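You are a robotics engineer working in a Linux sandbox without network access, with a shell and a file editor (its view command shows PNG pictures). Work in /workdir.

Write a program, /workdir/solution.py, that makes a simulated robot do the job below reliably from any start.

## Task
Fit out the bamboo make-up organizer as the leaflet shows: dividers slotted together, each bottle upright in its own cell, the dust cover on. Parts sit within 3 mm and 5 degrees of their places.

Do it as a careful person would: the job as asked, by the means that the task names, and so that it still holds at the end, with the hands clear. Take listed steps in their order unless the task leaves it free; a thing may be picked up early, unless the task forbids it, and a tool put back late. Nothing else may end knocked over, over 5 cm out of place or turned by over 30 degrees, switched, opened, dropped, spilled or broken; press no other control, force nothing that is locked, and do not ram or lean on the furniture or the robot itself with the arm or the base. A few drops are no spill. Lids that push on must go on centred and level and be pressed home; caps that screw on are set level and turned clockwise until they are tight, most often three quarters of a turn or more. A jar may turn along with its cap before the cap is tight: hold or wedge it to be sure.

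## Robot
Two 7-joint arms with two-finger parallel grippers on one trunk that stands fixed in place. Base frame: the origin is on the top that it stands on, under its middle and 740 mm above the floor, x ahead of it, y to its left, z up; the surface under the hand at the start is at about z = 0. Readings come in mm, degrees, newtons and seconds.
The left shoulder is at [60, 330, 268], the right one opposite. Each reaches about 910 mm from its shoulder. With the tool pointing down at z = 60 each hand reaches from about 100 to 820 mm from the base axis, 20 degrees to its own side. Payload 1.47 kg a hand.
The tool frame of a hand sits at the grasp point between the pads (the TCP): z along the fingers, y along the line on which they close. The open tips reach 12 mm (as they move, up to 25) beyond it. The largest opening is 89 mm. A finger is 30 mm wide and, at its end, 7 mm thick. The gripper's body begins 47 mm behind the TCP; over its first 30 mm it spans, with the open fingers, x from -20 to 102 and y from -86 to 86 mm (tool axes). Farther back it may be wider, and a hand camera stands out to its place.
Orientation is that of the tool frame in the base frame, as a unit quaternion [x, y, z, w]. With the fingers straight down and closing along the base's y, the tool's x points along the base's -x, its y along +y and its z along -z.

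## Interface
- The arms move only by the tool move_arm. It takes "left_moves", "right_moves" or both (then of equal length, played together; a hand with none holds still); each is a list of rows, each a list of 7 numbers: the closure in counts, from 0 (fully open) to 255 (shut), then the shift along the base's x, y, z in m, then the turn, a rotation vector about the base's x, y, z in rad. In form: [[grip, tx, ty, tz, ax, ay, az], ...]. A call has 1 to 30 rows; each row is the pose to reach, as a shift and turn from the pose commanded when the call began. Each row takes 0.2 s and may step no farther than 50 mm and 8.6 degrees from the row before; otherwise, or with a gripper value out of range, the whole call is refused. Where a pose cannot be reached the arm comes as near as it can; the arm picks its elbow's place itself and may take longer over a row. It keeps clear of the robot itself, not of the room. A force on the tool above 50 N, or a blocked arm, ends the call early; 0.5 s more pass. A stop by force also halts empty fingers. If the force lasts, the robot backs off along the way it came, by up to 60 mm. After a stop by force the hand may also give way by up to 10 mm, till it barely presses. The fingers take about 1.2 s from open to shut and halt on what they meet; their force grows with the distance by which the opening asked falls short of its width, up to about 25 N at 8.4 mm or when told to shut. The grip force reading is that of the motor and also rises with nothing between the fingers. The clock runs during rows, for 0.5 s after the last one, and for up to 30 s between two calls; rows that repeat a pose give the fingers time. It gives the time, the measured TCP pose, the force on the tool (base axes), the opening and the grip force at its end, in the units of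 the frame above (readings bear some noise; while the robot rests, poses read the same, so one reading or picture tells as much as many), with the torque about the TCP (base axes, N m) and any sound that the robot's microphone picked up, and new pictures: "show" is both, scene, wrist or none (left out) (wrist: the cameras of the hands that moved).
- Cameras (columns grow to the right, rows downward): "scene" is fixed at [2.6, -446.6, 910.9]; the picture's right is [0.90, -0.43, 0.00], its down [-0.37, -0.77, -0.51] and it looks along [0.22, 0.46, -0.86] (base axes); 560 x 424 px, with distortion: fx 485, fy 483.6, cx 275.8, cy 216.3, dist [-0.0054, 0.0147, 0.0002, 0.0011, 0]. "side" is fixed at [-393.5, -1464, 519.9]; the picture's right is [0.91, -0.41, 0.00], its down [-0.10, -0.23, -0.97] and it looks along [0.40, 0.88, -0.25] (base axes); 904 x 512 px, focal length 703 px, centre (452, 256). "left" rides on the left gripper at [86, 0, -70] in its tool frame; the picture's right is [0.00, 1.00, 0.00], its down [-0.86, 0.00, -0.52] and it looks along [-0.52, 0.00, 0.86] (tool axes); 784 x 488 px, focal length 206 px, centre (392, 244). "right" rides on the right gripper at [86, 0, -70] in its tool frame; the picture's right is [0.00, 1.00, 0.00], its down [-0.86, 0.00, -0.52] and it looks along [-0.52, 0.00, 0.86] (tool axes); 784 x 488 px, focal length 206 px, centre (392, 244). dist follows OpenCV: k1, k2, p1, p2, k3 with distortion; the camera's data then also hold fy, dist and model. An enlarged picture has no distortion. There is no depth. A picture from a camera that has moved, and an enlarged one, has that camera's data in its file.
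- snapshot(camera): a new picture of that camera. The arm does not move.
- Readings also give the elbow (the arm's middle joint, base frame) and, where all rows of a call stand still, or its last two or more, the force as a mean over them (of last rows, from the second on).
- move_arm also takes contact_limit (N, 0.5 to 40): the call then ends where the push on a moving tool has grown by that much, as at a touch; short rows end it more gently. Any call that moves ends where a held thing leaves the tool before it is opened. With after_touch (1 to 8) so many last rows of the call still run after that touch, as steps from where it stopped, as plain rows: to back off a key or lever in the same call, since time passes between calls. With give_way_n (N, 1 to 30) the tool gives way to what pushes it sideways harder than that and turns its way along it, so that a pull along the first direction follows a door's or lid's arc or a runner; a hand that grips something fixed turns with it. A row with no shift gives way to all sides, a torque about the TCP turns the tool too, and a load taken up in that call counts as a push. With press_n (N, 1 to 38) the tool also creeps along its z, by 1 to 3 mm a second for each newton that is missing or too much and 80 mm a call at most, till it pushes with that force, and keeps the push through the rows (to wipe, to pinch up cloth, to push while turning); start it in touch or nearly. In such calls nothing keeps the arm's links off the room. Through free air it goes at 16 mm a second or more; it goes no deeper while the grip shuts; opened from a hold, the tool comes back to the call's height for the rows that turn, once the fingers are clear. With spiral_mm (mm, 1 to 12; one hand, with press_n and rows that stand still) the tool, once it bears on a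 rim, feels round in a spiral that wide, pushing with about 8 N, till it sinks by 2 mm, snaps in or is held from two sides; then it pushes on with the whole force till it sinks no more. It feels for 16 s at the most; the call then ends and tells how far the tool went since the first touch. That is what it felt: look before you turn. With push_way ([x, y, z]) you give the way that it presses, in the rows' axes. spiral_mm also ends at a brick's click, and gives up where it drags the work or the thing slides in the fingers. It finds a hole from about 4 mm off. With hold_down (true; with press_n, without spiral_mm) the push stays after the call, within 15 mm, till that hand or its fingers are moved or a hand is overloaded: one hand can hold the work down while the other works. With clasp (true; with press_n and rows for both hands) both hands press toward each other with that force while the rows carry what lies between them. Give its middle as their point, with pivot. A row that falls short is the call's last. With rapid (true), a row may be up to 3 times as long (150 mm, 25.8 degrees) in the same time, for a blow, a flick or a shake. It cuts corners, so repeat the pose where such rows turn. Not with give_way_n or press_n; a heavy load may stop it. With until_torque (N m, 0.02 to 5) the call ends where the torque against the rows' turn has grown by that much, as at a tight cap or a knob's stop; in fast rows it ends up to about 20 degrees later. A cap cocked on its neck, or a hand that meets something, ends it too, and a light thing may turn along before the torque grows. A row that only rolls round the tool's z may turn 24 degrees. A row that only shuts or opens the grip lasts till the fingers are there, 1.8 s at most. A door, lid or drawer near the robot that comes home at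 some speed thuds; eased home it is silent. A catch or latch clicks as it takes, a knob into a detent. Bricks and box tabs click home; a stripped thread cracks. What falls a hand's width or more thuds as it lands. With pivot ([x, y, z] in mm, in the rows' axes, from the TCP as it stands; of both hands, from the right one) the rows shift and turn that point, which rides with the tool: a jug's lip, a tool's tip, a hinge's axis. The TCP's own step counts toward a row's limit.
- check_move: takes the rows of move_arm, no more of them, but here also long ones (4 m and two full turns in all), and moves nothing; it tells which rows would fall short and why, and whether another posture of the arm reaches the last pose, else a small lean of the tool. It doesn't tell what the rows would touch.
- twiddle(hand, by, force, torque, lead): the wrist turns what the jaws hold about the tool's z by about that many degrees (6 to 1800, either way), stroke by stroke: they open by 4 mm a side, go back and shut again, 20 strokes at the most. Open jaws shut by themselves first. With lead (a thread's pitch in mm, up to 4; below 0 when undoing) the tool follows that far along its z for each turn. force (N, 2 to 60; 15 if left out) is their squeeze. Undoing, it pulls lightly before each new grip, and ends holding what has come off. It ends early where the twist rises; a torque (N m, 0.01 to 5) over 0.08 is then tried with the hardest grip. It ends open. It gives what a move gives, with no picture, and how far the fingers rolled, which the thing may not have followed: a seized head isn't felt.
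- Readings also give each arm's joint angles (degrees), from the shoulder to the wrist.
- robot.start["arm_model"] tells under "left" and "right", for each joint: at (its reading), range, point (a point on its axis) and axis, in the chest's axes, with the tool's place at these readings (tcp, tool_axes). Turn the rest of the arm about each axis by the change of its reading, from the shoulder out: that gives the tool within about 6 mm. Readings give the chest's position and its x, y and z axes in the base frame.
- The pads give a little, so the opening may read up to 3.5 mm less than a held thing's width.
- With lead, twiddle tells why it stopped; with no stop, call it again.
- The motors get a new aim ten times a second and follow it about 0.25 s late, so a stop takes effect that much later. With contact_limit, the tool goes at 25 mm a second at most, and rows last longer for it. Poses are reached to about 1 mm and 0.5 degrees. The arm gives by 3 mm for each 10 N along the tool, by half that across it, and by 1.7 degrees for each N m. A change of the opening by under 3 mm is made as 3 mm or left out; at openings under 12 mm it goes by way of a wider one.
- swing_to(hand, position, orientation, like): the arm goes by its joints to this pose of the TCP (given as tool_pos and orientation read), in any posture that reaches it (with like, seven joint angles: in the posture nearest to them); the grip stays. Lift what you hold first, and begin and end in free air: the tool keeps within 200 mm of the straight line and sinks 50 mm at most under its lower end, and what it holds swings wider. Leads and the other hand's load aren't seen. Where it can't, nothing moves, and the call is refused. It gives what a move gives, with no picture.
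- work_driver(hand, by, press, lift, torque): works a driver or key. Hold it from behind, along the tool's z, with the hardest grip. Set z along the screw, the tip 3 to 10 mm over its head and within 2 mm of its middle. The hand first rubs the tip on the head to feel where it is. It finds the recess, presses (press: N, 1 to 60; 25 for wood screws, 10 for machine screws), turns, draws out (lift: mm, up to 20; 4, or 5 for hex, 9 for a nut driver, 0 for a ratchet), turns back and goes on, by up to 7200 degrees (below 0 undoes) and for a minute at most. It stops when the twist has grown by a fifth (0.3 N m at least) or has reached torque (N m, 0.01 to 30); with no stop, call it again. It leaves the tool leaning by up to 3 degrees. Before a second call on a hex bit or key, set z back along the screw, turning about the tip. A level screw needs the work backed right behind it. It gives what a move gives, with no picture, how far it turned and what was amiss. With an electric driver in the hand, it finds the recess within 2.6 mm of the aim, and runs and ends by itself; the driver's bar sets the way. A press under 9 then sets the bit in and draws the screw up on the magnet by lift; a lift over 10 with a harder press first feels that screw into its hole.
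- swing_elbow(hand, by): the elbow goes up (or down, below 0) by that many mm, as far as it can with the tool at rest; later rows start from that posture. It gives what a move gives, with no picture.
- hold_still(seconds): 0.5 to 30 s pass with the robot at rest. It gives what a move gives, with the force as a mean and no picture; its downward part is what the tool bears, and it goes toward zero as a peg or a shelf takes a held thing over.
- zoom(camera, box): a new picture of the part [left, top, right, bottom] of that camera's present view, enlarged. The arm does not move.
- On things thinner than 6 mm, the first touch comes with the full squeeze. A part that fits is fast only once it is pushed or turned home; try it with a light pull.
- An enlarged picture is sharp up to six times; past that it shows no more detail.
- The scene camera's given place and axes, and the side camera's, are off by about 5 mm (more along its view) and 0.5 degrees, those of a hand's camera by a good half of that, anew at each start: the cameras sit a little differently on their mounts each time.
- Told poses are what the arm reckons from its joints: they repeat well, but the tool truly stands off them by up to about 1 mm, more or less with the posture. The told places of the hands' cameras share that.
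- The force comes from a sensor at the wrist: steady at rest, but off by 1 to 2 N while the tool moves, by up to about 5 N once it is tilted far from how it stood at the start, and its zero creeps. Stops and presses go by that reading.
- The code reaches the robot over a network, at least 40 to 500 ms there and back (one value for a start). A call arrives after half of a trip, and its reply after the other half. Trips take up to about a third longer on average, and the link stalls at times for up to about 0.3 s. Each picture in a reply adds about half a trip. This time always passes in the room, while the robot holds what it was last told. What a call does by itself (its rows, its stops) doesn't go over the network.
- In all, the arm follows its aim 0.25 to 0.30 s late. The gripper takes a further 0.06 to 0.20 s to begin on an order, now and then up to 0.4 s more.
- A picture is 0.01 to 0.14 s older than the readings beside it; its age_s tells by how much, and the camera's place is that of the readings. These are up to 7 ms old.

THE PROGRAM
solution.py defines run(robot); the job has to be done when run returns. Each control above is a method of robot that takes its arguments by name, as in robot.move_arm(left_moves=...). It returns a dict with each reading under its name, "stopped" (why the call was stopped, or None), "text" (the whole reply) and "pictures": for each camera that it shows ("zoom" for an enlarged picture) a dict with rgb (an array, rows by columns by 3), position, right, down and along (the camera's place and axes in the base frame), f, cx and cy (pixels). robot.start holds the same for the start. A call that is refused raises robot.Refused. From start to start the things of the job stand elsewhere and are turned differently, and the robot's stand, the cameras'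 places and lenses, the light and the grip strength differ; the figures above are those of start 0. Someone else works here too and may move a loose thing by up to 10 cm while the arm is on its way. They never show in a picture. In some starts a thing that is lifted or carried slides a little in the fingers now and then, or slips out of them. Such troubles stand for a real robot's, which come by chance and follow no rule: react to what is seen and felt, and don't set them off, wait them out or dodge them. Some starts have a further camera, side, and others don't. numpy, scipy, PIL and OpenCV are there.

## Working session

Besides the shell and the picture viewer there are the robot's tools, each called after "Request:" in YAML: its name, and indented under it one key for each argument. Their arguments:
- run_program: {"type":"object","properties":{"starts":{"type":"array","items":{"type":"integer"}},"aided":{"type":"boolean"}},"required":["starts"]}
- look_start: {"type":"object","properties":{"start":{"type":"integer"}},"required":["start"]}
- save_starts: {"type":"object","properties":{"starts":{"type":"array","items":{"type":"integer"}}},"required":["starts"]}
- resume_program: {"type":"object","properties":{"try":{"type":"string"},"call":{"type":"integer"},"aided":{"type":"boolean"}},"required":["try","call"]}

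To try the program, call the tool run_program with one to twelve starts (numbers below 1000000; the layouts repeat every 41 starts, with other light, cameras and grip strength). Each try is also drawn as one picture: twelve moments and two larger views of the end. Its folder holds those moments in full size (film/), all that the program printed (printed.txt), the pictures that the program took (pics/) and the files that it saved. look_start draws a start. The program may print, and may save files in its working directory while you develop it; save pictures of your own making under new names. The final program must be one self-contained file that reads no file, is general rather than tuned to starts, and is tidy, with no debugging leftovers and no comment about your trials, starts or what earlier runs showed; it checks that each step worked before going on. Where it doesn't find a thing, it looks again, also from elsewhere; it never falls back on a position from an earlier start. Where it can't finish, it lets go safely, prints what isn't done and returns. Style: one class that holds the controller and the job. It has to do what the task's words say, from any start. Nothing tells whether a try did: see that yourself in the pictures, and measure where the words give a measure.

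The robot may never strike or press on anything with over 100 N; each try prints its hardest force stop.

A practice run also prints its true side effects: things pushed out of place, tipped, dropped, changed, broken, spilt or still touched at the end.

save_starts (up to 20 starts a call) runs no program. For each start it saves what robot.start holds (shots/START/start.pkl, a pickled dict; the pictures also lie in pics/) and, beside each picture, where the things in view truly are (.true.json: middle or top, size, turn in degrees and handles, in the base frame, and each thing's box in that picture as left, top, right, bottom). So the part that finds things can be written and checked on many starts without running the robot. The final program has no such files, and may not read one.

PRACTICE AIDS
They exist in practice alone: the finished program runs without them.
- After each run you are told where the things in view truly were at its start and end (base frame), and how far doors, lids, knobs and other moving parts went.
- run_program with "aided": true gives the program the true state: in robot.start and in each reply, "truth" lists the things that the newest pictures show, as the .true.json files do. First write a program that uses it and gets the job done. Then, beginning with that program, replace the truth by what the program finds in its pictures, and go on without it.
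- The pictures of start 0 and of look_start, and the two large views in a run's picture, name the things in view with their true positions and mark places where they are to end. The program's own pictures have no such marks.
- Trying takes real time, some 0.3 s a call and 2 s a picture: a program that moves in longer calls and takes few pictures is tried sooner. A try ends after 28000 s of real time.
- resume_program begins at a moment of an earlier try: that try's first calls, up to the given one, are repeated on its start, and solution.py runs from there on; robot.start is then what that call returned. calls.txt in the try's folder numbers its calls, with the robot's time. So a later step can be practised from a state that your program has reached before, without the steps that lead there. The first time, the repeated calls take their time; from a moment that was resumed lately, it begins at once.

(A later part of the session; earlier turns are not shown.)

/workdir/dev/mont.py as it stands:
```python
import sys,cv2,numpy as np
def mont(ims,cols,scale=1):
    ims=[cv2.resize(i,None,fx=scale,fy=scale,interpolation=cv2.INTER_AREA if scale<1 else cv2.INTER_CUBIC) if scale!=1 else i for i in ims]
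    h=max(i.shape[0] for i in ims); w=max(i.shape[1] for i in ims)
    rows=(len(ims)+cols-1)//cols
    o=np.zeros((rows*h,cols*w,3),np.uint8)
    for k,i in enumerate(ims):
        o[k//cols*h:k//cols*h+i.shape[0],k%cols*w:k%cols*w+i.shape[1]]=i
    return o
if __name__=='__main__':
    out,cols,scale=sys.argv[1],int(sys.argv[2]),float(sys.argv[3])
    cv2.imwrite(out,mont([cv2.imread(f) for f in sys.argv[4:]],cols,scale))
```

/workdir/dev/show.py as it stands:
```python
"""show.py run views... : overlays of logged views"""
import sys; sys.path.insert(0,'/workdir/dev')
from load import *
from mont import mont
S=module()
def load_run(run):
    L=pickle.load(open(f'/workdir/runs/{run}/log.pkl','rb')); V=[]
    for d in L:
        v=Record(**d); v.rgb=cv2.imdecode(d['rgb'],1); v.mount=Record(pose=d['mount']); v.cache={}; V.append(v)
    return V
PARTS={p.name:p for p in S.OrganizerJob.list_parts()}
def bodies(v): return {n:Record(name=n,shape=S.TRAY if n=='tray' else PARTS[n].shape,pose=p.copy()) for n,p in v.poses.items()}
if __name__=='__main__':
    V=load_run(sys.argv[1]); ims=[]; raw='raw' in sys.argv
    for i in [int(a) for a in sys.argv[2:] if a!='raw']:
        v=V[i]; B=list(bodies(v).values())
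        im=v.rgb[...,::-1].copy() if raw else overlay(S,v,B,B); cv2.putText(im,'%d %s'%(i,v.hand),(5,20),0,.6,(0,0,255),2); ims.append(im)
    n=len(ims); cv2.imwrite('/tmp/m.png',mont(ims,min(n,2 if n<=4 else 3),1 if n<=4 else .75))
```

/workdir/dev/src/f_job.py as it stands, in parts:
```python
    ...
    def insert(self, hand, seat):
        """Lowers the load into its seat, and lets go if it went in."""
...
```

Request:
run_program:
  starts: [79,94,95,96,97,98,99,100]
  aided: true

```text
start 79: the program ran to its end; ended at 976 s after 773 calls; force stops 0; side effects: none; picture: runs/030_start79/film.png
truly, at the start (base frame, mm): bamboo organizer middle [283.0, -15.0, 19.0], turned -86.0 degrees; long brown divider middle [125.0, 156.0, 23.0], turned -57.0 degrees; short cream divider middle [192.0, 200.0, 23.0], turned -57.0 degrees; long brown divider middle [158.0, 178.0, 23.0], turned -57.0 degrees; short cream divider middle [226.0, 221.0, 23.0], turned -57.0 degrees; brown foundation bottle middle [122.0, -48.0, 37.0], turned -153.0 degrees; beige foundation bottle middle [413.0, -85.0, 37.0], turned -11.0 degrees; cream foundation bottle middle [376.0, -364.0, 37.0], turned -84.0 degrees; purple nail lacquer bottle middle [209.0, -372.0, 35.0], turned 40.0 degrees; red nail lacquer bottle middle [325.0, -287.0, 35.0], turned -58.0 degrees; pink nail lacquer bottle middle [459.0, -3.0, 35.0], turned 175.0 degrees; green serum bottle middle [386.0, -172.0, 39.0], turned -74.0 degrees; orange serum bottle middle [265.0, -176.0, 39.0], turned 50.0 degrees; blue serum bottle middle [472.0, -316.0, 39.0], turned 156.0 degrees; clear dust cover middle [473.0, 264.0, 55.0], turned -148.0 degrees; organizer leaflet middle [648.0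, -144.0, 133.0], turned -91.0 degrees
truly, at the end (base frame, mm): bamboo organizer middle [283.0, -15.0, 19.0], turned -86.0 degrees; long brown divider middle [284.0, -30.0, 23.0], turned 4.0 degrees; short cream divider middle [310.0, -13.0, 23.0], turned -86.0 degrees; long brown divider middle [281.0, 15.0, 23.0], turned 4.0 degrees; short cream divider middle [257.0, -17.0, 23.0], turned -86.0 degrees; brown foundation bottle middle [333.0, 36.0, 45.0], turned 95.0 degrees; beige foundation bottle middle [280.0, 35.0, 45.0], turned 94.0 degrees; cream foundation bottle middle [227.0, 29.0, 45.0], turned -86.0 degrees; purple nail lacquer bottle middle [335.0, -3.0, 43.0], turned 94.0 degrees; red nail lacquer bottle middle [282.0, -7.0, 43.0], turned 96.0 degrees; pink nail lacquer bottle middle [230.0, -12.0, 43.0], turned -86.0 degrees; green serum bottle middle [338.0, -52.0, 47.0], turned -68.0 degrees; orange serum bottle middle [286.0, -57.0, 47.0], turned 61.0 degrees; blue serum bottle middle [233.0, -60.0, 47.0], turned -157.0 degrees; clear dust cover middle [283.0, -15.0, 63.0], turned 94.0 degrees
[ 201|c105|v25] LOSE long divider 1 [159.63 178.5   86.59] {'name': 'long brown divider', 
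[ 201|c105|v25] DROP left stopped in row 5 (left hand): the held thing left the tool; the 
[ 647|c486|v98] SLIDE pink lacquer [ 0.27 -0.17  3.01] tilt 1 yaw 8.60
[ 728|c552|v111] NOT PICKED purple lacquer
[ 891|c702|v150] REVIEW blue serum
[ 891|c704|v152] REVIEW green serum
END done 14 events 6 worst 1.7 mm 2 deg; bad: [] cpu 77 MB 449

start 94: the program ran to its end; ended at 1538 s after 958 calls; force stops 0; side effects: none; picture: runs/030_start94/film.png
truly, at the start (base frame, mm): bamboo organizer middle [285.0, 66.0, 19.0], turned 12.0 degrees; long brown divider middle [154.0, 315.0, 23.0], turned -83.0 degrees; short cream divider middle [233.0, 325.0, 23.0], turned -83.0 degrees; long brown divider middle [194.0, 320.0, 23.0], turned -83.0 degrees; short cream divider middle [273.0, 330.0, 23.0], turned -83.0 degrees; brown foundation bottle middle [473.0, -236.0, 37.0], turned 46.0 degrees; beige foundation bottle middle [458.0, -102.0, 37.0], turned -53.0 degrees; cream foundation bottle middle [113.0, -219.0, 37.0], turned -32.0 degrees; purple nail lacquer bottle middle [389.0, -239.0, 35.0], turned -120.0 degrees; red nail lacquer bottle middle [177.0, -170.0, 35.0], turned 61.0 degrees; pink nail lacquer bottle middle [302.0, -168.0, 35.0], turned -128.0 degrees; green serum bottle middle [359.0, -90.0, 39.0], turned 113.0 degrees; orange serum bottle middle [440.0, 134.0, 39.0], turned 69.0 degrees; blue serum bottle middle [246.0, -277.0, 39.0], turned -92.0 degrees; clear dust cover middle [449.0, 298.0, 55.0], turned 4.0 degrees; organizer leaflet middle [628.0, -90.0, 133.0], turned -91.0 degrees
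truly, at the end (base frame, mm): bamboo organizer middle [284.0, 64.0, 19.0], turned 12.0 degrees; long brown divider middle [298.0, 67.0, 23.0], turned -78.0 degrees; short cream divider middle [279.0, 90.0, 23.0], turned 12.0 degrees; long brown divider middle [255.0, 57.0, 23.0], turned -78.0 degrees; short cream divider middle [290.0, 38.0, 23.0], turned 12.0 degrees; brown foundation bottle middle [226.0, 106.0, 45.0], turned -168.0 degrees; beige foundation bottle middle [236.0, 54.0, 45.0], turned 15.0 degrees; cream foundation bottle middle [249.0, 2.0, 45.0], turned 16.0 degrees; purple nail lacquer bottle middle [266.0, 114.0, 43.0], turned -169.0 degrees; red nail lacquer bottle middle [276.0, 63.0, 43.0], turned 12.0 degrees; pink nail lacquer bottle middle [288.0, 11.0, 43.0], turned -167.0 degrees; green serum bottle middle [314.0, 124.0, 47.0], turned 117.0 degrees; orange serum bottle middle [325.0, 73.0, 47.0], turned 35.0 degrees; blue serum bottle middle [335.0, 20.0, 47.0], turned -67.0 degrees; clear dust cover middle [284.0, 64.0, 63.0], turned 12.0 degrees
[ 256|c119|v27] SLIDE long divider 1 [1.19 0.41 4.35] tilt 5 yaw -0.12
[ 256|c119|v27] LOADOFF [ 1.18 -0.2   4.31] yaw -0.37 tilt 5 gap 4.80
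[ 262|c123|v29] SLIDE long divider 1 [ 1.46 -0.5   4.58] tilt 4 yaw 0.34
[ 262|c123|v29] LOADOFF [ 1.45 -0.55  4.53] yaw 0.19 tilt 4 gap 4.80
[ 297|c147|v29] EASE left 14.6 26.8:-1.3,0.1,1.7 16.9:0.8,0.2,2.3 16.0:0.7,0.1,3.4 15.9:0.
[ 297|c147|v29] NOT PLACED True None 23.02
END done 14 events 25 worst 1.9 mm 4 deg; bad: [] cpu 79 MB 439

start 95: the program ran to its end; ended at 1148 s after 786 calls; force stops 0; side effects: none; picture: runs/030_start95/film.png
truly, at the start (base frame, mm): bamboo organizer middle [284.0, -6.0, 19.0], turned -137.0 degrees; long brown divider middle [174.0, 250.0, 23.0], turned -79.0 degrees; short cream divider middle [252.0, 266.0, 23.0], turned -79.0 degrees; long brown divider middle [213.0, 258.0, 23.0], turned -79.0 degrees; short cream divider middle [292.0, 274.0, 23.0], turned -79.0 degrees; brown foundation bottle middle [534.0, 59.0, 37.0], turned 107.0 degrees; beige foundation bottle middle [283.0, -215.0, 37.0], turned -98.0 degrees; cream foundation bottle middle [499.0, -13.0, 37.0], turned -17.0 degrees; purple nail lacquer bottle middle [455.0, -197.0, 35.0], turned 40.0 degrees; red nail lacquer bottle middle [502.0, -86.0, 35.0], turned 135.0 degrees; pink nail lacquer bottle middle [437.0, -281.0, 35.0], turned 77.0 degrees; green serum bottle middle [162.0, -368.0, 39.0], turned -146.0 degrees; orange serum bottle middle [53.0, -141.0, 39.0], turned 131.0 degrees; blue serum bottle middle [359.0, -206.0, 39.0], turned 106.0 degrees; clear dust cover middle [503.0, 280.0, 55.0], turned -85.0 degrees; divider holder middle [233.0, 262.0, 9.0], turned -79.0 degrees
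truly, at the end (base frame, mm): bamboo organizer middle [284.0, -6.0, 19.0], turned -137.0 degrees; long brown divider middle [273.0, -16.0, 23.0], turned -47.0 degrees; short cream divider middle [302.0, -25.0, 23.0], turned -137.0 degrees; long brown divider middle [306.0, 15.0, 23.0], turned -47.0 degrees; short cream divider middle [265.0, 13.0, 23.0], turned -137.0 degrees; brown foundation bottle middle [356.0, -12.0, 45.0], turned 43.0 degrees; beige foundation bottle middle [320.0, 27.0, 45.0], turned -137.0 degrees; cream foundation bottle middle [285.0, 67.0, 45.0], turned 43.0 degrees; purple nail lacquer bottle middle [325.0, -38.0, 43.0], turned 43.0 degrees; red nail lacquer bottle middle [289.0, -2.0, 43.0], turned -138.0 degrees; pink nail lacquer bottle middle [254.0, 39.0, 43.0], turned 43.0 degrees; green serum bottle middle [289.0, -72.0, 47.0], turned -58.0 degrees; orange serum bottle middle [254.0, -34.0, 47.0], turned 74.0 degrees; blue serum bottle middle [217.0, 4.0, 47.0], turned 152.0 degrees; clear dust cover middle [284.0, -6.0, 63.0], turned -138.0 degrees
[ 448|c278|v50] SHORT left None [ -0.04   0.53 -15.1   -0.    -0.    -0.29] 18.00 [-0.3 -0
[ 450|c280|v50] NOT PICKED short divider 2
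[ 576|c368|v65] SLIDE cream foundation [-0.26 -0.43  3.06] tilt 0 yaw -2.98
[ 581|c372|v67] SLIDE cream foundation [-0.47 -0.39  2.96] tilt 0 yaw -2.59
[ 621|c403|v74] SLIDE beige foundation [-0.26  0.37  2.94] tilt 1 yaw 1.87
[ 627|c407|v76] SLIDE beige foundation [-1.05 -0.34  2.84] tilt 0 yaw 2.64
END done 14 events 10 worst 1.7 mm 1 deg; bad: [] cpu 60 MB 446

start 96: the program ran to its end; ended at 1129 s after 479 calls; force stops 0; side effects: none; picture: runs/030_start96/film.png
truly, at the start (base frame, mm): bamboo organizer middle [216.0, 23.0, 19.0], turned -89.0 degrees; long brown divider middle [210.0, 235.0, 23.0], turned -70.0 degrees; short cream divider middle [285.0, 263.0, 23.0], turned -70.0 degrees; long brown divider middle [247.0, 249.0, 23.0], turned -70.0 degrees; short cream divider middle [322.0, 277.0, 23.0], turned -70.0 degrees; brown foundation bottle middle [170.0, -258.0, 37.0], turned 120.0 degrees; beige foundation bottle middle [409.0, -182.0, 37.0], turned -157.0 degrees; cream foundation bottle middle [518.0, -140.0, 37.0], turned 72.0 degrees; purple nail lacquer bottle middle [287.0, -211.0, 35.0], turned -36.0 degrees; red nail lacquer bottle middle [409.0, 144.0, 35.0], turned -61.0 degrees; pink nail lacquer bottle middle [514.0, -46.0, 35.0], turned -81.0 degrees; green serum bottle middle [424.0, 24.0, 39.0], turned -11.0 degrees; orange serum bottle middle [208.0, -147.0, 39.0], turned -4.0 degrees; blue serum bottle middle [324.0, -300.0, 39.0], turned -9.0 degrees; clear dust cover middle [540.0, 319.0, 55.0], turned -100.0 degrees; organizer leaflet middle [677.0, -17.0, 133.0], turned -94.0 degrees
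truly, at the end (base frame, mm): bamboo organizer middle [216.0, 23.0, 19.0], turned -89.0 degrees; long brown divider middle [215.0, 54.0, 23.0], turned 1.0 degrees; short cream divider middle [286.0, 264.0, 23.0], turned -69.0 degrees; long brown divider middle [235.0, 244.0, 18.0], turned -68.0 degrees; short cream divider middle [323.0, 278.0, 23.0], turned -69.0 degrees; brown foundation bottle middle [170.0, -258.0, 37.0], turned 120.0 degrees; beige foundation bottle middle [409.0, -182.0, 37.0], turned -157.0 degrees; cream foundation bottle middle [518.0, -140.0, 37.0], turned 72.0 degrees; purple nail lacquer bottle middle [287.0, -211.0, 35.0], turned -36.0 degrees; red nail lacquer bottle middle [409.0, 144.0, 35.0], turned -61.0 degrees; pink nail lacquer bottle middle [514.0, -46.0, 35.0], turned -81.0 degrees; green serum bottle middle [424.0, 24.0, 39.0], turned -11.0 degrees; orange serum bottle middle [208.0, -147.0, 39.0], turned -4.0 degrees; blue serum bottle middle [324.0, -300.0, 39.0], turned -9.0 degrees; clear dust cover middle [540.0, 319.0, 55.0], turned -100.0 degrees
Stopped: the long divider 2 could not be seen closely. Not done: long divider 2, short divider 1, short divider 2, cream foundation, beige foundation, brown foundation, pink lacquer, red lacquer, purple lacquer, blue serum, orange serum, green serum, dust cover
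[ 210|c110|v25] LOSE long divider 1 [247.04 250.79  99.82] {'name': 'long brown divider', 
[ 210|c110|v25] DROP left stopped in row 6 (left hand): the held thing left the tool; the 
[ 285|c139|v31] LOSE long divider 1 [247.37 249.79  20.5 ] {'name': 'long brown divider', 
[ 373|c168|v37] LOSE long divider 1 [247.42 249.85  20.5 ] {'name': 'long brown divider', 
[ 462|c197|v43] LOSE long divider 1 [249.12 251.27  20.5 ] {'name': 'long brown divider', 
[ 650|c301|v60] LOSE long divider 2 [211.73 236.98   8.  ] {'name': 'long brown divider', 
END done 1 events 14 worst 438.9 mm 68 deg; bad: 13 cpu 405 MB 444

start 97: the program ran to its end; ended at 1115 s after 737 calls; force stops 0; side effects: none; picture: runs/030_start97/film.png
truly, at the start (base frame, mm): bamboo organizer middle [356.0, -147.0, 19.0], turned -172.0 degrees; long brown divider middle [141.0, 125.0, 23.0], turned -62.0 degrees; short cream divider middle [212.0, 162.0, 23.0], turned -62.0 degrees; long brown divider middle [176.0, 144.0, 23.0], turned -62.0 degrees; short cream divider middle [247.0, 181.0, 23.0], turned -62.0 degrees; brown foundation bottle middle [478.0, -415.0, 37.0], turned -72.0 degrees; beige foundation bottle middle [239.0, -326.0, 37.0], turned 6.0 degrees; cream foundation bottle middle [245.0, 31.0, 37.0], turned -153.0 degrees; purple nail lacquer bottle middle [397.0, -367.0, 35.0], turned 70.0 degrees; red nail lacquer bottle middle [177.0, -26.0, 35.0], turned -76.0 degrees; pink nail lacquer bottle middle [196.0, -204.0, 35.0], turned 14.0 degrees; green serum bottle middle [503.0, -274.0, 39.0], turned 24.0 degrees; orange serum bottle middle [149.0, -138.0, 39.0], turned 122.0 degrees; blue serum bottle middle [508.0, -81.0, 39.0], turned 32.0 degrees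; clear dust cover middle [494.0, 212.0, 55.0], turned 88.0 degrees; organizer leaflet middle [664.0, -209.0, 133.0], turned -91.0 degrees
truly, at the end (base frame, mm): bamboo organizer middle [355.0, -147.0, 19.0], turned -172.0 degrees; long brown divider middle [341.0, -149.0, 23.0], turned -82.0 degrees; short cream divider middle [359.0, -173.0, 23.0], turned -172.0 degrees; long brown divider middle [385.0, -143.0, 23.0], turned -82.0 degrees; short cream divider middle [351.0, -121.0, 23.0], turned -172.0 degrees; brown foundation bottle middle [412.0, -193.0, 45.0], turned 8.0 degrees; beige foundation bottle middle [404.0, -140.0, 45.0], turned 9.0 degrees; cream foundation bottle middle [396.0, -87.0, 45.0], turned -172.0 degrees; purple nail lacquer bottle middle [371.0, -198.0, 43.0], turned 9.0 degrees; red nail lacquer bottle middle [363.0, -146.0, 43.0], turned -171.0 degrees; pink nail lacquer bottle middle [356.0, -94.0, 43.0], turned 7.0 degrees; green serum bottle middle [322.0, -206.0, 47.0], turned 28.0 degrees; orange serum bottle middle [314.0, -153.0, 47.0], turned 85.0 degrees; blue serum bottle middle [307.0, -102.0, 47.0], turned 48.0 degrees; clear dust cover middle [356.0, -148.0, 63.0], turned 8.0 degrees
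[ 735|c465|v92] EASE left 3.3 3.3:0.4,-0.3,2.8 3.3:0.7,-0.2,3.3 3.3:0.6,-0.3,3.2 3.3:0.5,-
[ 862|c557|v117] SLIDE blue serum [0.63 0.3  4.81] tilt 2 yaw 40.40
[ 868|c561|v119] SLIDE blue serum [0.21 0.01 5.4 ] tilt 0 yaw 39.71
[1008|c660|v141] MOVED clear dust cov [552.0, 230.0, 55.0] by 61 tilt 0 yaw 89.00 88.00
[1010|c661|v142] LOSE dust cover [494.07 210.47  -0.  ] {'name': 'clear dust cover', 'cent
[1018|c667|v144] LOSE dust cover [445.29   3.27   0.  ] {'name': 'clear dust cover', 'cent
END done 14 events 6 worst 1.8 mm 1 deg; bad: [] cpu 58 MB 434

start 98: the program ran to its end; ended at 1084 s after 738 calls; force stops 0; side effects: none; picture: runs/030_start98/film.png
truly, at the start (base frame, mm): bamboo organizer middle [249.0, 37.0, 19.0], turned -92.0 degrees; long brown divider middle [221.0, 210.0, 23.0], turned -59.0 degrees; short cream divider middle [290.0, 250.0, 23.0], turned -59.0 degrees; long brown divider middle [255.0, 230.0, 23.0], turned -59.0 degrees; short cream divider middle [324.0, 271.0, 23.0], turned -59.0 degrees; brown foundation bottle middle [137.0, -157.0, 37.0], turned -38.0 degrees; beige foundation bottle middle [365.0, -90.0, 37.0], turned 44.0 degrees; cream foundation bottle middle [274.0, -142.0, 37.0], turned 13.0 degrees; purple nail lacquer bottle middle [413.0, -334.0, 35.0], turned 130.0 degrees; red nail lacquer bottle middle [507.0, -214.0, 35.0], turned 159.0 degrees; pink nail lacquer bottle middle [434.0, -103.0, 35.0], turned -20.0 degrees; green serum bottle middle [439.0, 73.0, 39.0], turned -80.0 degrees; orange serum bottle middle [257.0, -312.0, 39.0], turned 14.0 degrees; blue serum bottle middle [491.0, -281.0, 39.0], turned -157.0 degrees; clear dust cover middle [517.0, 267.0, 55.0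], turned -73.0 degrees; organizer leaflet middle [692.0, -107.0, 133.0], turned -92.0 degrees
truly, at the end (base frame, mm): bamboo organizer middle [250.0, 37.0, 19.0], turned -92.0 degrees; long brown divider middle [249.0, 22.0, 23.0], turned -2.0 degrees; short cream divider middle [276.0, 36.0, 23.0], turned -92.0 degrees; long brown divider middle [251.0, 67.0, 23.0], turned -2.0 degrees; short cream divider middle [223.0, 38.0, 23.0], turned -92.0 degrees; brown foundation bottle middle [304.0, 83.0, 45.0], turned -92.0 degrees; beige foundation bottle middle [251.0, 86.0, 45.0], turned 87.0 degrees; cream foundation bottle middle [199.0, 88.0, 45.0], turned 88.0 degrees; purple nail lacquer bottle middle [304.0, 43.0, 43.0], turned -92.0 degrees; red nail lacquer bottle middle [250.0, 45.0, 43.0], turned -92.0 degrees; pink nail lacquer bottle middle [197.0, 47.0, 43.0], turned 88.0 degrees; green serum bottle middle [300.0, -6.0, 47.0], turned -77.0 degrees; orange serum bottle middle [248.0, -5.0, 47.0], turned 53.0 degrees; blue serum bottle middle [195.0, -2.0, 47.0], turned -106.0 degrees; clear dust cover middle [250.0, 37.0, 63.0], turned -92.0 degrees

END done 14 events 0 worst 1.5 mm 1 deg; bad: [] cpu 58 MB 448

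start 99: the program ran to its end; ended at 977 s after 762 calls; force stops 0; side effects: none; picture: runs/030_start99/film.png
truly, at the start (base frame, mm): bamboo organizer middle [352.0, 127.0, 19.0], turned 104.0 degrees; long brown divider middle [260.0, 374.0, 23.0], turned -85.0 degrees; short cream divider middle [340.0, 381.0, 23.0], turned -85.0 degrees; long brown divider middle [300.0, 378.0, 23.0], turned -85.0 degrees; short cream divider middle [380.0, 385.0, 23.0], turned -85.0 degrees; brown foundation bottle middle [205.0, 12.0, 37.0], turned -12.0 degrees; beige foundation bottle middle [268.0, -73.0, 37.0], turned 81.0 degrees; cream foundation bottle middle [140.0, 179.0, 37.0], turned -106.0 degrees; purple nail lacquer bottle middle [357.0, -100.0, 35.0], turned -111.0 degrees; red nail lacquer bottle middle [300.0, -194.0, 35.0], turned -42.0 degrees; pink nail lacquer bottle middle [471.0, -86.0, 35.0], turned -27.0 degrees; green serum bottle middle [168.0, -150.0, 39.0], turned 85.0 degrees; orange serum bottle middle [321.0, -278.0, 39.0], turned 116.0 degrees; blue serum bottle middle [385.0, -290.0, 39.0], turned 171.0 degrees; clear dust cover middle [550.0, 456.0, 55.0], turned 54.0 degrees; organizer leaflet middle [656.0, 102.0, 133.0], turned -96.0 degrees
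truly, at the end (base frame, mm): bamboo organizer middle [352.0, 128.0, 19.0], turned 104.0 degrees; long brown divider middle [349.0, 141.0, 23.0], turned -166.0 degrees; short cream divider middle [326.0, 121.0, 23.0], turned 104.0 degrees; long brown divider middle [359.0, 98.0, 23.0], turned -166.0 degrees; short cream divider middle [378.0, 134.0, 23.0], turned 104.0 degrees; brown foundation bottle middle [312.0, 67.0, 45.0], turned -77.0 degrees; beige foundation bottle middle [364.0, 80.0, 45.0], turned 104.0 degrees; cream foundation bottle middle [415.0, 92.0, 45.0], turned -76.0 degrees; purple nail lacquer bottle middle [302.0, 108.0, 43.0], turned -76.0 degrees; red nail lacquer bottle middle [353.0, 119.0, 43.0], turned -76.0 degrees; pink nail lacquer bottle middle [406.0, 132.0, 43.0], turned -76.0 degrees; green serum bottle middle [291.0, 155.0, 47.0], turned 100.0 degrees; orange serum bottle middle [342.0, 167.0, 47.0], turned 177.0 degrees; blue serum bottle middle [394.0, 180.0, 47.0], turned -132.0 degrees; clear dust cover middle [352.0, 128.0, 63.0], turned -76.0 degrees
[ 335|c228|v45] SLIDE short divider 1 [-0.5   1.08  3.58] tilt 2 yaw 0.05
[ 335|c228|v45] LOADOFF [-0.5   1.38  3.53] yaw -0.03 tilt 2 gap 4.80
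[ 340|c232|v47] SLIDE short divider 1 [-0.71  0.78  3.47] tilt 3 yaw -0.47
[ 340|c232|v47] LOADOFF [-0.71  1.09  3.41] yaw -0.47 tilt 3 gap 4.80
[ 374|c262|v47] EASE left 8.2 9.8:-0.1,0.3,2.0 8.7:-0.3,0.5,3.2 8.6:-0.1,0.4,2.9 8.5:0.3,0
[ 519|c388|v74] SLIDE beige foundation [-0.2   1.    4.75] tilt 0 yaw -3.66
END done 14 events 10 worst 1.6 mm 1 deg; bad: [] cpu 57 MB 431

start 100: the program ran to its end; ended at 1154 s after 783 calls; force stops 0; side effects: none; picture: runs/030_start100/film.png
truly, at the start (base frame, mm): bamboo organizer middle [227.0, 134.0, 19.0], turned 73.0 degrees; long brown divider middle [189.0, 352.0, 23.0], turned -78.0 degrees; short cream divider middle [268.0, 369.0, 23.0], turned -78.0 degrees; long brown divider middle [229.0, 360.0, 23.0], turned -78.0 degrees; short cream divider middle [307.0, 377.0, 23.0], turned -78.0 degrees; brown foundation bottle middle [486.0, -249.0, 37.0], turned 94.0 degrees; beige foundation bottle middle [384.0, 18.0, 37.0], turned -140.0 degrees; cream foundation bottle middle [173.0, -112.0, 37.0], turned 23.0 degrees; purple nail lacquer bottle middle [217.0, -8.0, 35.0], turned -24.0 degrees; red nail lacquer bottle middle [266.0, -313.0, 35.0], turned 180.0 degrees; pink nail lacquer bottle middle [414.0, 93.0, 35.0], turned 58.0 degrees; green serum bottle middle [491.0, 222.0, 39.0], turned 178.0 degrees; orange serum bottle middle [130.0, -177.0, 39.0], turned 78.0 degrees; blue serum bottle middle [427.0, -163.0, 39.0], turned 123.0 degrees; clear dust cover middle [489.0, 388.0, 55.0], turned -90.0 degrees; organizer leaflet middle [674.0, -4.0, 133.0], turned -88.0 degrees
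truly, at the end (base frame, mm): bamboo organizer middle [227.0, 133.0, 19.0], turned 73.0 degrees; long brown divider middle [231.0, 147.0, 23.0], turned -17.0 degrees; short cream divider middle [201.0, 141.0, 23.0], turned 73.0 degrees; long brown divider middle [218.0, 104.0, 23.0], turned 163.0 degrees; short cream divider middle [252.0, 125.0, 23.0], turned 72.0 degrees; brown foundation bottle middle [162.0, 103.0, 45.0], turned 72.0 degrees; beige foundation bottle middle [212.0, 87.0, 45.0], turned -106.0 degrees; cream foundation bottle middle [263.0, 71.0, 45.0], turned 73.0 degrees; purple nail lacquer bottle middle [175.0, 141.0, 43.0], turned -107.0 degrees; red nail lacquer bottle middle [225.0, 126.0, 43.0], turned -107.0 degrees; pink nail lacquer bottle middle [275.0, 110.0, 43.0], turned 73.0 degrees; green serum bottle middle [189.0, 189.0, 47.0], turned 162.0 degrees; orange serum bottle middle [239.0, 172.0, 47.0], turned 17.0 degrees; blue serum bottle middle [290.0, 156.0, 47.0], turned 148.0 degrees; clear dust cover middle [227.0, 134.0, 63.0], turned -107.0 degrees
[ 502|c321|v56] EASE left 9.8 27.9:-1.8,0.0,2.2 11.2:0.1,0.4,2.1 10.2:-0.1,1.2,4.0 10.1:-0
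[ 833|c550|v106] LOSE purple lacquer [215.14  -8.47 100.65] {'name': 'purple nail lacquer 
[ 833|c550|v106] DROP left stopped in row 7 (left hand): the held thing left the tool; the
[1063|c714|v146] REVIEW blue serum
END done 14 events 4 worst 1.5 mm 1 deg; bad: [] cpu 62 MB 452
```

```bash
cd /workdir; sed -n '/DROP/,$p' runs/030_start96/log.txt | grep -v "check:\|true load\|\] tray\|\] load" | cut -c1-215 | sed "s/'name': //; s/'size': [^]]*\], //; s/divider/div/g" | head -75
```

```text
[ 210|c110|v25] DROP left stopped in row 6 (left hand): the held thing left the tool; the commanded pose is now the measured one [-0.92  0.19  0.19  0.07  0.09 -0.  ] 0.00 [-0.5  0.3 -0.9]
[ 213|c113|v26] find long div 1 0.28 [250.58 251.08  20.5   79.22 -50.8  -50.8 ]
[ 220|c116|v27] find long div 1 0.25 [254.38 252.65  20.5   79.07 -51.13 -51.13]
[ 243|c124|v28] find long div 1 0.33 [251.97 252.2   20.5   78.81 -51.72 -51.72]
[ 272|c133|v29] find long div 1 0.60 [247.37 249.79  20.5   78.88 -51.55 -51.55]
[ 285|c139|v31] study 0.41 2
[ 285|c139|v31]   true study [ 0.33  1.35 -2.5 ] yaw -1.67 tilt 120 90.00
[ 285|c139|v31] LOSE long div 1 [247.37 249.79  20.5 ] {'long brown div', 'centre': [235.0, 244.0, 18.0], 'yaw': -68.0, 'tilt': 120, 'foot_top_z': [7.0, 29.0]}
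[ 301|c142|v32] find long div 1 0.28 [251.58 251.77  20.5   79.35 -50.49 -50.49]
[ 308|c145|v33] find long div 1 0.26 [252.35 251.73  20.5   78.95 -51.41 -51.41]
[ 332|c153|v34] find long div 1 0.34 [250.36 249.74  20.5   76.82 -55.94 -55.94]
[ 360|c162|v35] find long div 1 0.61 [247.42 249.85  20.5   78.89 -51.53 -51.53]
[ 373|c168|v37] study 0.42 2
[ 373|c168|v37]   true study [ 0.36  1.27 -2.5 ] yaw -1.70 tilt 120 90.00
[ 373|c168|v37] LOSE long div 1 [247.42 249.85  20.5 ] {'long brown div', 'centre': [235.0, 244.0, 18.0], 'yaw': -68.0, 'tilt': 120, 'foot_top_z': [7.0, 29.0]}
[ 389|c171|v38] find long div 1 0.29 [250.2  250.81  20.5   79.16 -50.94 -50.94]
[ 397|c174|v39] find long div 1 0.26 [252.33 251.6   20.5   78.89 -51.54 -51.54]
[ 419|c182|v40] find long div 1 0.33 [250.12 249.59  20.5   76.88 -55.82 -55.82]
[ 448|c191|v41] find long div 1 0.60 [249.12 251.27  20.5   78.79 -51.76 -51.76]
[ 462|c197|v43] study 0.41 2
[ 462|c197|v43]   true study [ 1.06 -0.85 -2.5 ] yaw -1.40 tilt 120 90.00
[ 462|c197|v43] LOSE long div 1 [249.12 251.27  20.5 ] {'long brown div', 'centre': [235.0, 244.0, 18.0], 'yaw': -68.0, 'tilt': 120, 'foot_top_z': [7.0, 29.0]}
[ 477|c200|v44] find long div 1 0.26 [251.75 251.24  20.5   78.96 -51.37 -51.37]
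[ 485|c203|v45] find long div 1 0.25 [252.52 251.52  20.5   78.85 -51.62 -51.62]
[ 508|c211|v46] find long div 1 0.30 [249.87 249.41  20.5   76.75 -56.1  -56.1 ]
[ 536|c220|v47] find long div 1 0.61 [247.4  249.79  20.5   78.92 -51.47 -51.47]
[ 550|c226|v49] study 0.50 2
[ 550|c226|v49]   true study [-0.77  1.41 -1.49] yaw 1.02 tilt 0 2.35
[ 565|c229|v49] plan long div 1 left spot -5.20 tilt -12.92 rolls -27.27 53.73 room 5.40 12.50
[ 568|c232|v50] recheck long div 1 0.62 [-0.01  0.57  2.14]
[ 579|c239|v51] recheck long div 1 0.68 [-0.01  0.5  -0.57]
[ 581|c240|v51] grip 4.70 [ 40. -31.   1. 177. -10.  44. -20.]
[ 627|c283|v56] ease left 1.4 27.0:-1.1,-1.2,2.8 27.0:-1.2,-1.3,3.0 2.0:0.1,-0.5,2.6 2.0:0.6,-0.4,2.5 1.4:0.7,-0.7,4.2
[ 633|c289|v58] seated 0.64 [ 0.23 -0.03  0.37  0.18 -0.05 -0.19]
[ 634|c292|v58] plan long div 2 left spot 0.00 tilt 0.00 rolls -37.72 65.24 room 13.00 13.00
[ 638|c295|v59] recheck long div 2 0.55 [0.23 1.01 0.44]
[ 648|c300|v60] recheck long div 2 0.51 [-0.74  0.85 -0.12]
[ 650|c301|v60] grip 0.00 [ 74. -79. -74. 181. -74.  79.   5.]
[ 650|c301|v60] LOSE long div 2 [211.73 236.98   8.  ] {'long brown div', 'centre': [235.0, 244.0, 18.0], 'yaw': -68.0, 'tilt': 120, 'foot_top_z': [8.0, 28.0]}
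[ 650|c301|v60] not gripped None
[ 656|c306|v61] find long div 2 0.33 [253.93 250.24  20.5   77.4  -54.75 -54.75]
[ 663|c309|v62] find long div 2 0.54 [251.19 251.22  20.5   79.06 -51.16 -51.16]
[ 676|c315|v64] study 0.42 2
[ 676|c315|v64]   true study [-0.05 -2.73 -2.5 ] yaw -2.19 tilt 120 90.00
[ 676|c315|v64] LOSE long div 2 [251.19 251.22  20.5 ] {'long brown div', 'centre': [235.0, 244.0, 18.0], 'yaw': -68.0, 'tilt': 120, 'foot_top_z': [8.0, 28.0]}
[ 691|c318|v65] find long div 2 0.33 [251.19 251.13  20.5   79.16 -50.94 -50.94]
[ 699|c321|v66] find long div 2 0.33 [252.87 252.42  20.5   79.41 -50.36 -50.36]
[ 724|c329|v67] find long div 2 0.58 [251.16 252.36  20.5   79.09 -51.09 -51.09]
[ 750|c340|v69] study 0.49 2
[ 750|c340|v69]   true study [ 0.97 -3.17 -2.5 ] yaw -2.28 tilt 120 90.00
[ 750|c340|v69] LOSE long div 2 [251.16 252.36  20.5 ] {'long brown div', 'centre': [235.0, 244.0, 18.0], 'yaw': -68.0, 'tilt': 120, 'foot_top_z': [8.0, 28.0]}
[ 765|c343|v70] find long div 2 0.35 [220.84  88.58  40.5   90.     0.76   0.76]
[ 772|c346|v71] find long div 2 0.34 [251.99 251.76  20.5   79.01 -51.28 -51.28]
[ 798|c360|v72] find long div 2 0.53 [249.55 250.82  20.5   78.55 -52.29 -52.29]
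[ 811|c366|v74] study 0.43 2
[ 811|c366|v74]   true study [ 0.68 -1.06 -2.5 ] yaw -0.69 tilt 120 90.00
[ 811|c366|v74] LOSE long div 2 [249.55 250.82  20.5 ] {'long brown div', 'centre': [235.0, 244.0, 18.0], 'yaw': -68.0, 'tilt': 120, 'foot_top_z': [8.0, 28.0]}
[ 827|c369|v75] find long div 2 0.41 [236.68  53.43   8.    -0.     0.    -0.28]
[ 834|c372|v76] find long div 2 0.31 [251.93 251.47  20.5   79.01 -51.27 -51.27]
[ 860|c386|v77] find long div 2 0.57 [251.63 251.82  20.5   79.11 -51.04 -51.04]
[ 873|c392|v79] study 0.53 2
[ 873|c392|v79]   true study [ 0.85 -1.56  1.51] yaw 0.62 tilt 120 108.32
[ 888|c394|v79] NO PLAN long div 2
[ 897|c400|v81] study 0.42 2
[ 897|c400|v81]   true study [ 0.85 -1.56  1.51] yaw 0.62 tilt 120 108.32
[ 897|c400|v81] LOSE long div 2 [249.37 250.65  21.21] {'long brown div', 'centre': [235.0, 244.0, 18.0], 'yaw': -68.0, 'tilt': 120, 'foot_top_z': [8.0, 28.0]}
[ 911|c403|v82] find long div 2 0.32 [251.2  251.2   20.5   79.08 -51.11 -51.11]
[ 918|c406|v83] find long div 2 0.34 [251.94 251.61  20.5   78.97 -51.36 -51.36]
[ 942|c414|v84] find long div 2 0.56 [252.95 252.17  20.5   78.62 -52.13 -52.13]
[ 967|c425|v86] study 0.42 2
[ 967|c425|v86]   true study [ 0.54 -4.72 -2.5 ] yaw -0.90 tilt 120 90.00
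[ 967|c425|v86] LOSE long div 2 [252.95 252.17  20.5 ] {'long brown div', 'centre': [235.0, 244.0, 18.0], 'yaw': -68.0, 'tilt': 120, 'foot_top_z': [8.0, 28.0]}
[ 981|c428|v87] find long div 2 0.36 [220.61  88.54  40.5   90.     0.74   0.74]
[ 988|c431|v88] find long div 2 0.31 [252.16 251.74  20.5   79.06 -51.16 -51.16]
[1012|c439|v89] find long div 2 0.53 [252.9  251.97  20.5   78.66 -52.06 -52.06]
```

```bash
cd /workdir && sed -n '/plan cream found/,/plan brown/p' runs/030_start94/log.txt | grep -v "check:\|\] tray" | cut -c1-135 | head -36
```

```text
[ 760|c447|v67] plan cream foundation right spot 0.00 tilt -12.00 rolls -4.46 36.14 room 43.05 22.93
[ 772|c451|v68] recheck cream foundation 0.77 [-0.2  -0.14  0.31]
[ 784|c458|v69] recheck cream foundation 0.72 [-0.06 -0.07 -0.16]
[ 787|c459|v69] grip 18.80 [ 88. -65. -37. 181. -31.  75.  28.]
[ 787|c460|v70] load 0.71 [-0.4  -0.37  0.03 -0.34  0.38  0.71]
[ 787|c460|v70]   true load [ 0.42  0.42 -0.05] yaw -0.02 tilt 1 gap 18.80
[ 794|c465|v72] load 0.70 [ 0.08 -0.24 -0.26 -0.08 -0.18 -0.13]
[ 794|c465|v72]   true load [-0.14  0.16 -0.07] yaw 0.13 tilt 0 gap 18.80
[ 800|c469|v74] load 0.65 [ 0.01 -0.03 -0.11  0.06  0.03  0.1 ]
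[ 800|c469|v74]   true load [0.41 0.19 0.43] yaw 0.57 tilt 0 gap 18.80
[ 816|c478|v74] ease left 0.2 0.2:-0.3,0.1,1.9 0.2:-2.0,-1.3,7.6
[ 820|c482|v76] seated 0.69 [-0.36 -0.36 -0.07  0.38 -0.1   0.33]
[ 822|c485|v76] plan beige foundation right spot 0.00 tilt 0.00 rolls -8.31 21.35 room 38.22 17.18
[ 828|c488|v77] recheck beige foundation 0.73 [ 0.25  0.43 -0.05]
[ 840|c495|v78] recheck beige foundation 0.66 [ 0.19  0.43 -0.5 ]
[ 843|c496|v78] grip 18.80 [ 92.  25. -63. 128.  32.  45. -15.]
[ 843|c497|v79] load 0.59 [ 0.76  0.4   0.04 -0.13 -0.3   1.04]
[ 843|c497|v79]   true load [ 0.55 -0.36 -0.04] yaw 1.48 tilt 0 gap 18.80
[ 850|c502|v81] load 0.64 [-0.49 -0.78  0.21 -0.07  0.28 -1.13]
[ 850|c502|v81]   true load [ 0.38  0.45 -0.74] yaw 0.35 tilt 1 gap 18.80
[ 856|c506|v83] load 0.57 [-0.39  0.04  0.64 -0.11  0.7  -0.2 ]
[ 856|c506|v83]   true load [ 0.44  0.89 -0.59] yaw -0.04 tilt 0 gap 18.80
[ 875|c517|v83] ease left -0.7 -0.7:-0.0,-0.3,3.1
[ 878|c521|v85] seated 0.61 [ 0.88  0.45 -0.53  0.42 -0.06 -0.11]
[ 881|c524|v85] plan brown foundation right spot 0.00 tilt -0.00 rolls -40.14 47.45 room 26.04 18.29
```

```bash
cd /workdir && python3 - <<'E'
import sys; sys.path.insert(0,'/workdir/dev')
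from show import *
V=load_run('030_start94'); last={}
for i,v in enumerate(V):
    for t in v.truth or ():
        if i>74 and ('cream found' in t['name'] or 'beige' in t['name'] or 'bamboo' in t['name']):
            k=(t['centre'][:2],t['yaw'])
            if last.get(t['name'])!=k: print(i,v.load,t['name'][:6],k)
            last[t['name']]=k
E
sed -n '/plan dust/,$p' runs/030_start94/log.txt | cut -c1-200 | tail -14; python3 dev/show.py 030_start96 26 29 30 31 63 64 raw
```

```text
75 None bamboo ([285.0, 64.0], 12.0)
75 None beige  ([458.0, -102.0], -53.0)
75 None cream  ([248.0, 3.0], 12.0)
80 beige foundation beige  ([236.0, 55.0], 13.0)
82 beige foundation beige  ([237.0, 54.0], 12.0)
84 None beige  ([236.0, 55.0], 11.0)
129 None bamboo ([285.0, 65.0], 12.0)
138 None bamboo ([285.0, 64.0], 12.0)
158 dust cover beige  ([236.0, 54.0], 11.0)
163 dust cover cream  ([248.0, 3.0], 13.0)
168 dust cover beige  ([237.0, 54.0], 15.0)
168 dust cover cream  ([249.0, 3.0], 16.0)
177 None bamboo ([284.0, 64.0], 12.0)
177 None beige  ([236.0, 54.0], 15.0)
177 None cream  ([249.0, 2.0], 16.0)
[1466|c911|v174] SLIDE dust cover [ 0.17 -0.3   3.41] tilt 1 yaw 3.15
[1466|c911|v174]   true load [ 0.52 -0.22 -2.4 ] yaw 2.04 tilt 1 gap 23.60
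[1472|c914|v175] tray 0.68 0.84 [-0.38  0.    0.02]
[1472|c915|v176] load 0.56 [-0.31 -0.08 -0.7  -0.46  0.3  -1.05]
[1472|c915|v176] SLIDE dust cover [-0.16  0.    3.61] tilt 1 yaw 2.39
[1472|c915|v176]   true load [ 0.15 -0.39 -1.51] yaw 0.24 tilt 1 gap 23.60
[1485|c923|v176]   hook [1. 4. 7.] [-0.1   0.02 -0.  ]
[1492|c928|v176]   hook [ 1. -3.  7.] [ 3.06  1.91 -1.3 ]
[1499|c933|v176]   hook [ 0. -3.  8.] [ 0.45  0.21 -0.2 ]
[1505|c938|v176]   hook [ 0.  -0.5 15. ] [-0.71 -0.46  0.2 ]
[1522|c950|v176] ease left -0.3 0.5:-0.9,-0.7,2.0 -0.3:-1.8,-1.7,3.6
[1526|c953|v177] tray 0.69 0.87 [-0.02 -0.04  0.01]
[1526|c954|v178] seated 0.66 [ 0.22 -0.06 -0.84 -0.   -0.   -0.  ]
[1538|c958|v178] end worst 1.9 mm 4 deg; bad: []
```

View /tmp/m.png

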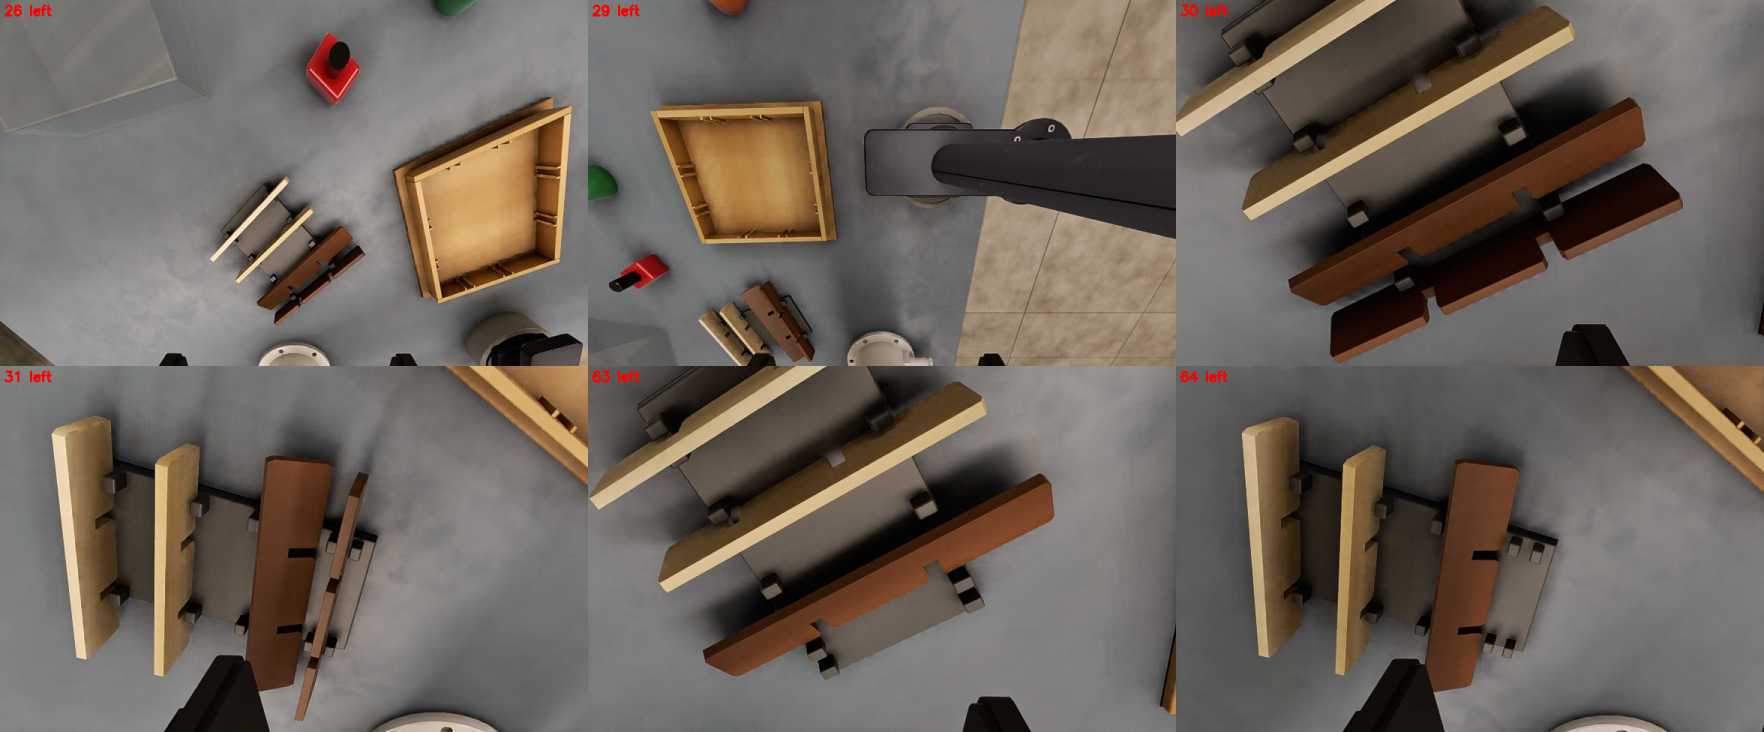

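```bash
cd /workdir && sed -n '/plan dust/,$p' runs/030_start94/log.txt | grep -v "\] tray\|check:" | cut -c1-170 | head -38; grep -c "NOT PLACED" runs/02[1489]*/log.txt runs/030*/log.txt | grep -v ":0"; for f in runs/02[489]*/log.txt runs/030*/log.txt; do sed -n '/plan dust/,$p' $f | grep -c "NOT PLACED"; done | tr '\n' ' '; python3 dev/show.py 030_start94 158 160 163 165 168 170
```

```text
[1282|c785|v150] plan dust cover left spot 0.00 tilt -0.00 rolls -21.75 31.41 room 93.00 19.70
[1288|c788|v151] recheck dust cover 0.58 [-0.43 -0.02 -0.44]
[1293|c791|v152] recheck dust cover 0.55 [-0.2  -0.04 -0.09]
[1296|c792|v152] grip 23.60 [ 11.  -5.  -6. 143.  -1.  42. -21.]
[1296|c793|v153] load 0.47 [-0.5  -0.15 -0.02 -0.31  0.35 -0.02]
[1296|c793|v153]   true load [ 0.8  -0.36 -0.48] yaw 0.69 tilt 0 gap 23.60
[1303|c798|v155] load 0.48 [ 0.57 -0.4   7.41  0.29 -0.35  0.08]
[1303|c798|v155] SLIDE dust cover [ 1.28 -0.11  5.51] tilt 0 yaw 2.17
[1303|c798|v155]   true load [ 1.08  0.59 -1.9 ] yaw 2.25 tilt 0 gap 23.60
[1310|c802|v157] load 0.51 [-1.64  1.26  0.66  0.02  0.93  0.42]
[1310|c802|v157] SLIDE dust cover [ 0.46 -0.28  5.52] tilt 1 yaw 2.17
[1310|c802|v157]   true load [ 0.8  -0.82 -2.54] yaw 2.67 tilt 1 gap 23.60
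[1323|c810|v157]   hook [1. 4. 7.] [-0.1   0.02 -0.  ]
[1329|c815|v157]   hook [ 1. -3.  7.] [2.28 0.65 1.6 ]
[1332|c817|v157] NOT PLACED True None 38.80
[1339|c824|v160] load 0.48 [ 0.12 -1.04 -0.32 -0.1  -0.09  0.1 ]
[1339|c824|v160] SLIDE dust cover [ 2.58 -1.2   5.4 ] tilt 3 yaw 1.81
[1339|c824|v160] LOADOFF [ 2.91 -0.81 -2.34] yaw 2.41 tilt 3 gap 23.60
[1345|c828|v162] load 0.49 [0.01 0.36 0.26 0.05 0.14 0.54]
[1345|c828|v162] SLIDE dust cover [ 3.02 -1.48  5.68] tilt 2 yaw 2.34
[1345|c828|v162] LOADOFF [ 3.17 -1.4  -2.33] yaw 3.48 tilt 2 gap 23.60
[1358|c836|v162]   hook [1. 4. 7.] [-0.12 -0.08  0.1 ]
[1365|c841|v162]   hook [ 1. -3.  7.] [2.28 0.65 0.2 ]
[1366|c842|v162] NOT PLACED True None 40.65
[1372|c849|v165] load 0.47 [ 0.54 -0.43 -1.35 -0.1  -0.43  0.46]
[1372|c849|v165] SLIDE dust cover [ 3.14 -1.27  4.99] tilt 4 yaw 1.89
[1372|c849|v165] LOADOFF [ 3.26 -0.87 -1.66] yaw 3.49 tilt 4 gap 23.60
[1379|c853|v167] load 0.44 [-0.7   0.49  1.72 -0.09  0.22  0.46]
[1379|c853|v167] SLIDE dust cover [ 3.1  -1.19  5.82] tilt 4 yaw 2.42
[1379|c853|v167] LOADOFF [ 3.66 -1.39 -2.55] yaw 4.49 tilt 4 gap 23.60
[1392|c861|v167]   hook [1. 4. 7.] [0.26 0.25 0.  ]
[1399|c866|v167]   hook [ 1. -3.  7.] [2.26 0.55 1.2 ]
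[1401|c868|v167] NOT PLACED True None 38.56
[1405|c871|v168] PUT BACK dust cover
[1437|c890|v168] ease left -2.3 0.5:0.6,0.2,1.4 -1.3:0.6,-0.3,1.7 -2.3:0.5,-0.6,3.1
[1443|c895|v169] recheck dust cover 0.60 [ 1.86 -0.34  4.21]
[1445|c898|v169] plan dust cover left spot 0.00 tilt 0.35 rolls -62.95 -13.36 room 92.85 17.70
[1451|c901|v170] recheck dust cover 0.58 [-0.11 -0.35 -0.18]
runs/021_start43/log.txt:2
runs/021_start53/log.txt:2
runs/021_start54/log.txt:2
runs/021_start64/log.txt:3
runs/024_start53/log.txt:1
runs/024_start61/log.txt:1
runs/024_start66/log.txt:3
runs/029_start79/log.txt:6
runs/030_start94/log.txt:4
0 0 0 0 3 0 0 0 0 0 0 0 0 0 0 0 6 0 0 0 0 0 0 0 0 0 3 0 0 0 0 0 
```

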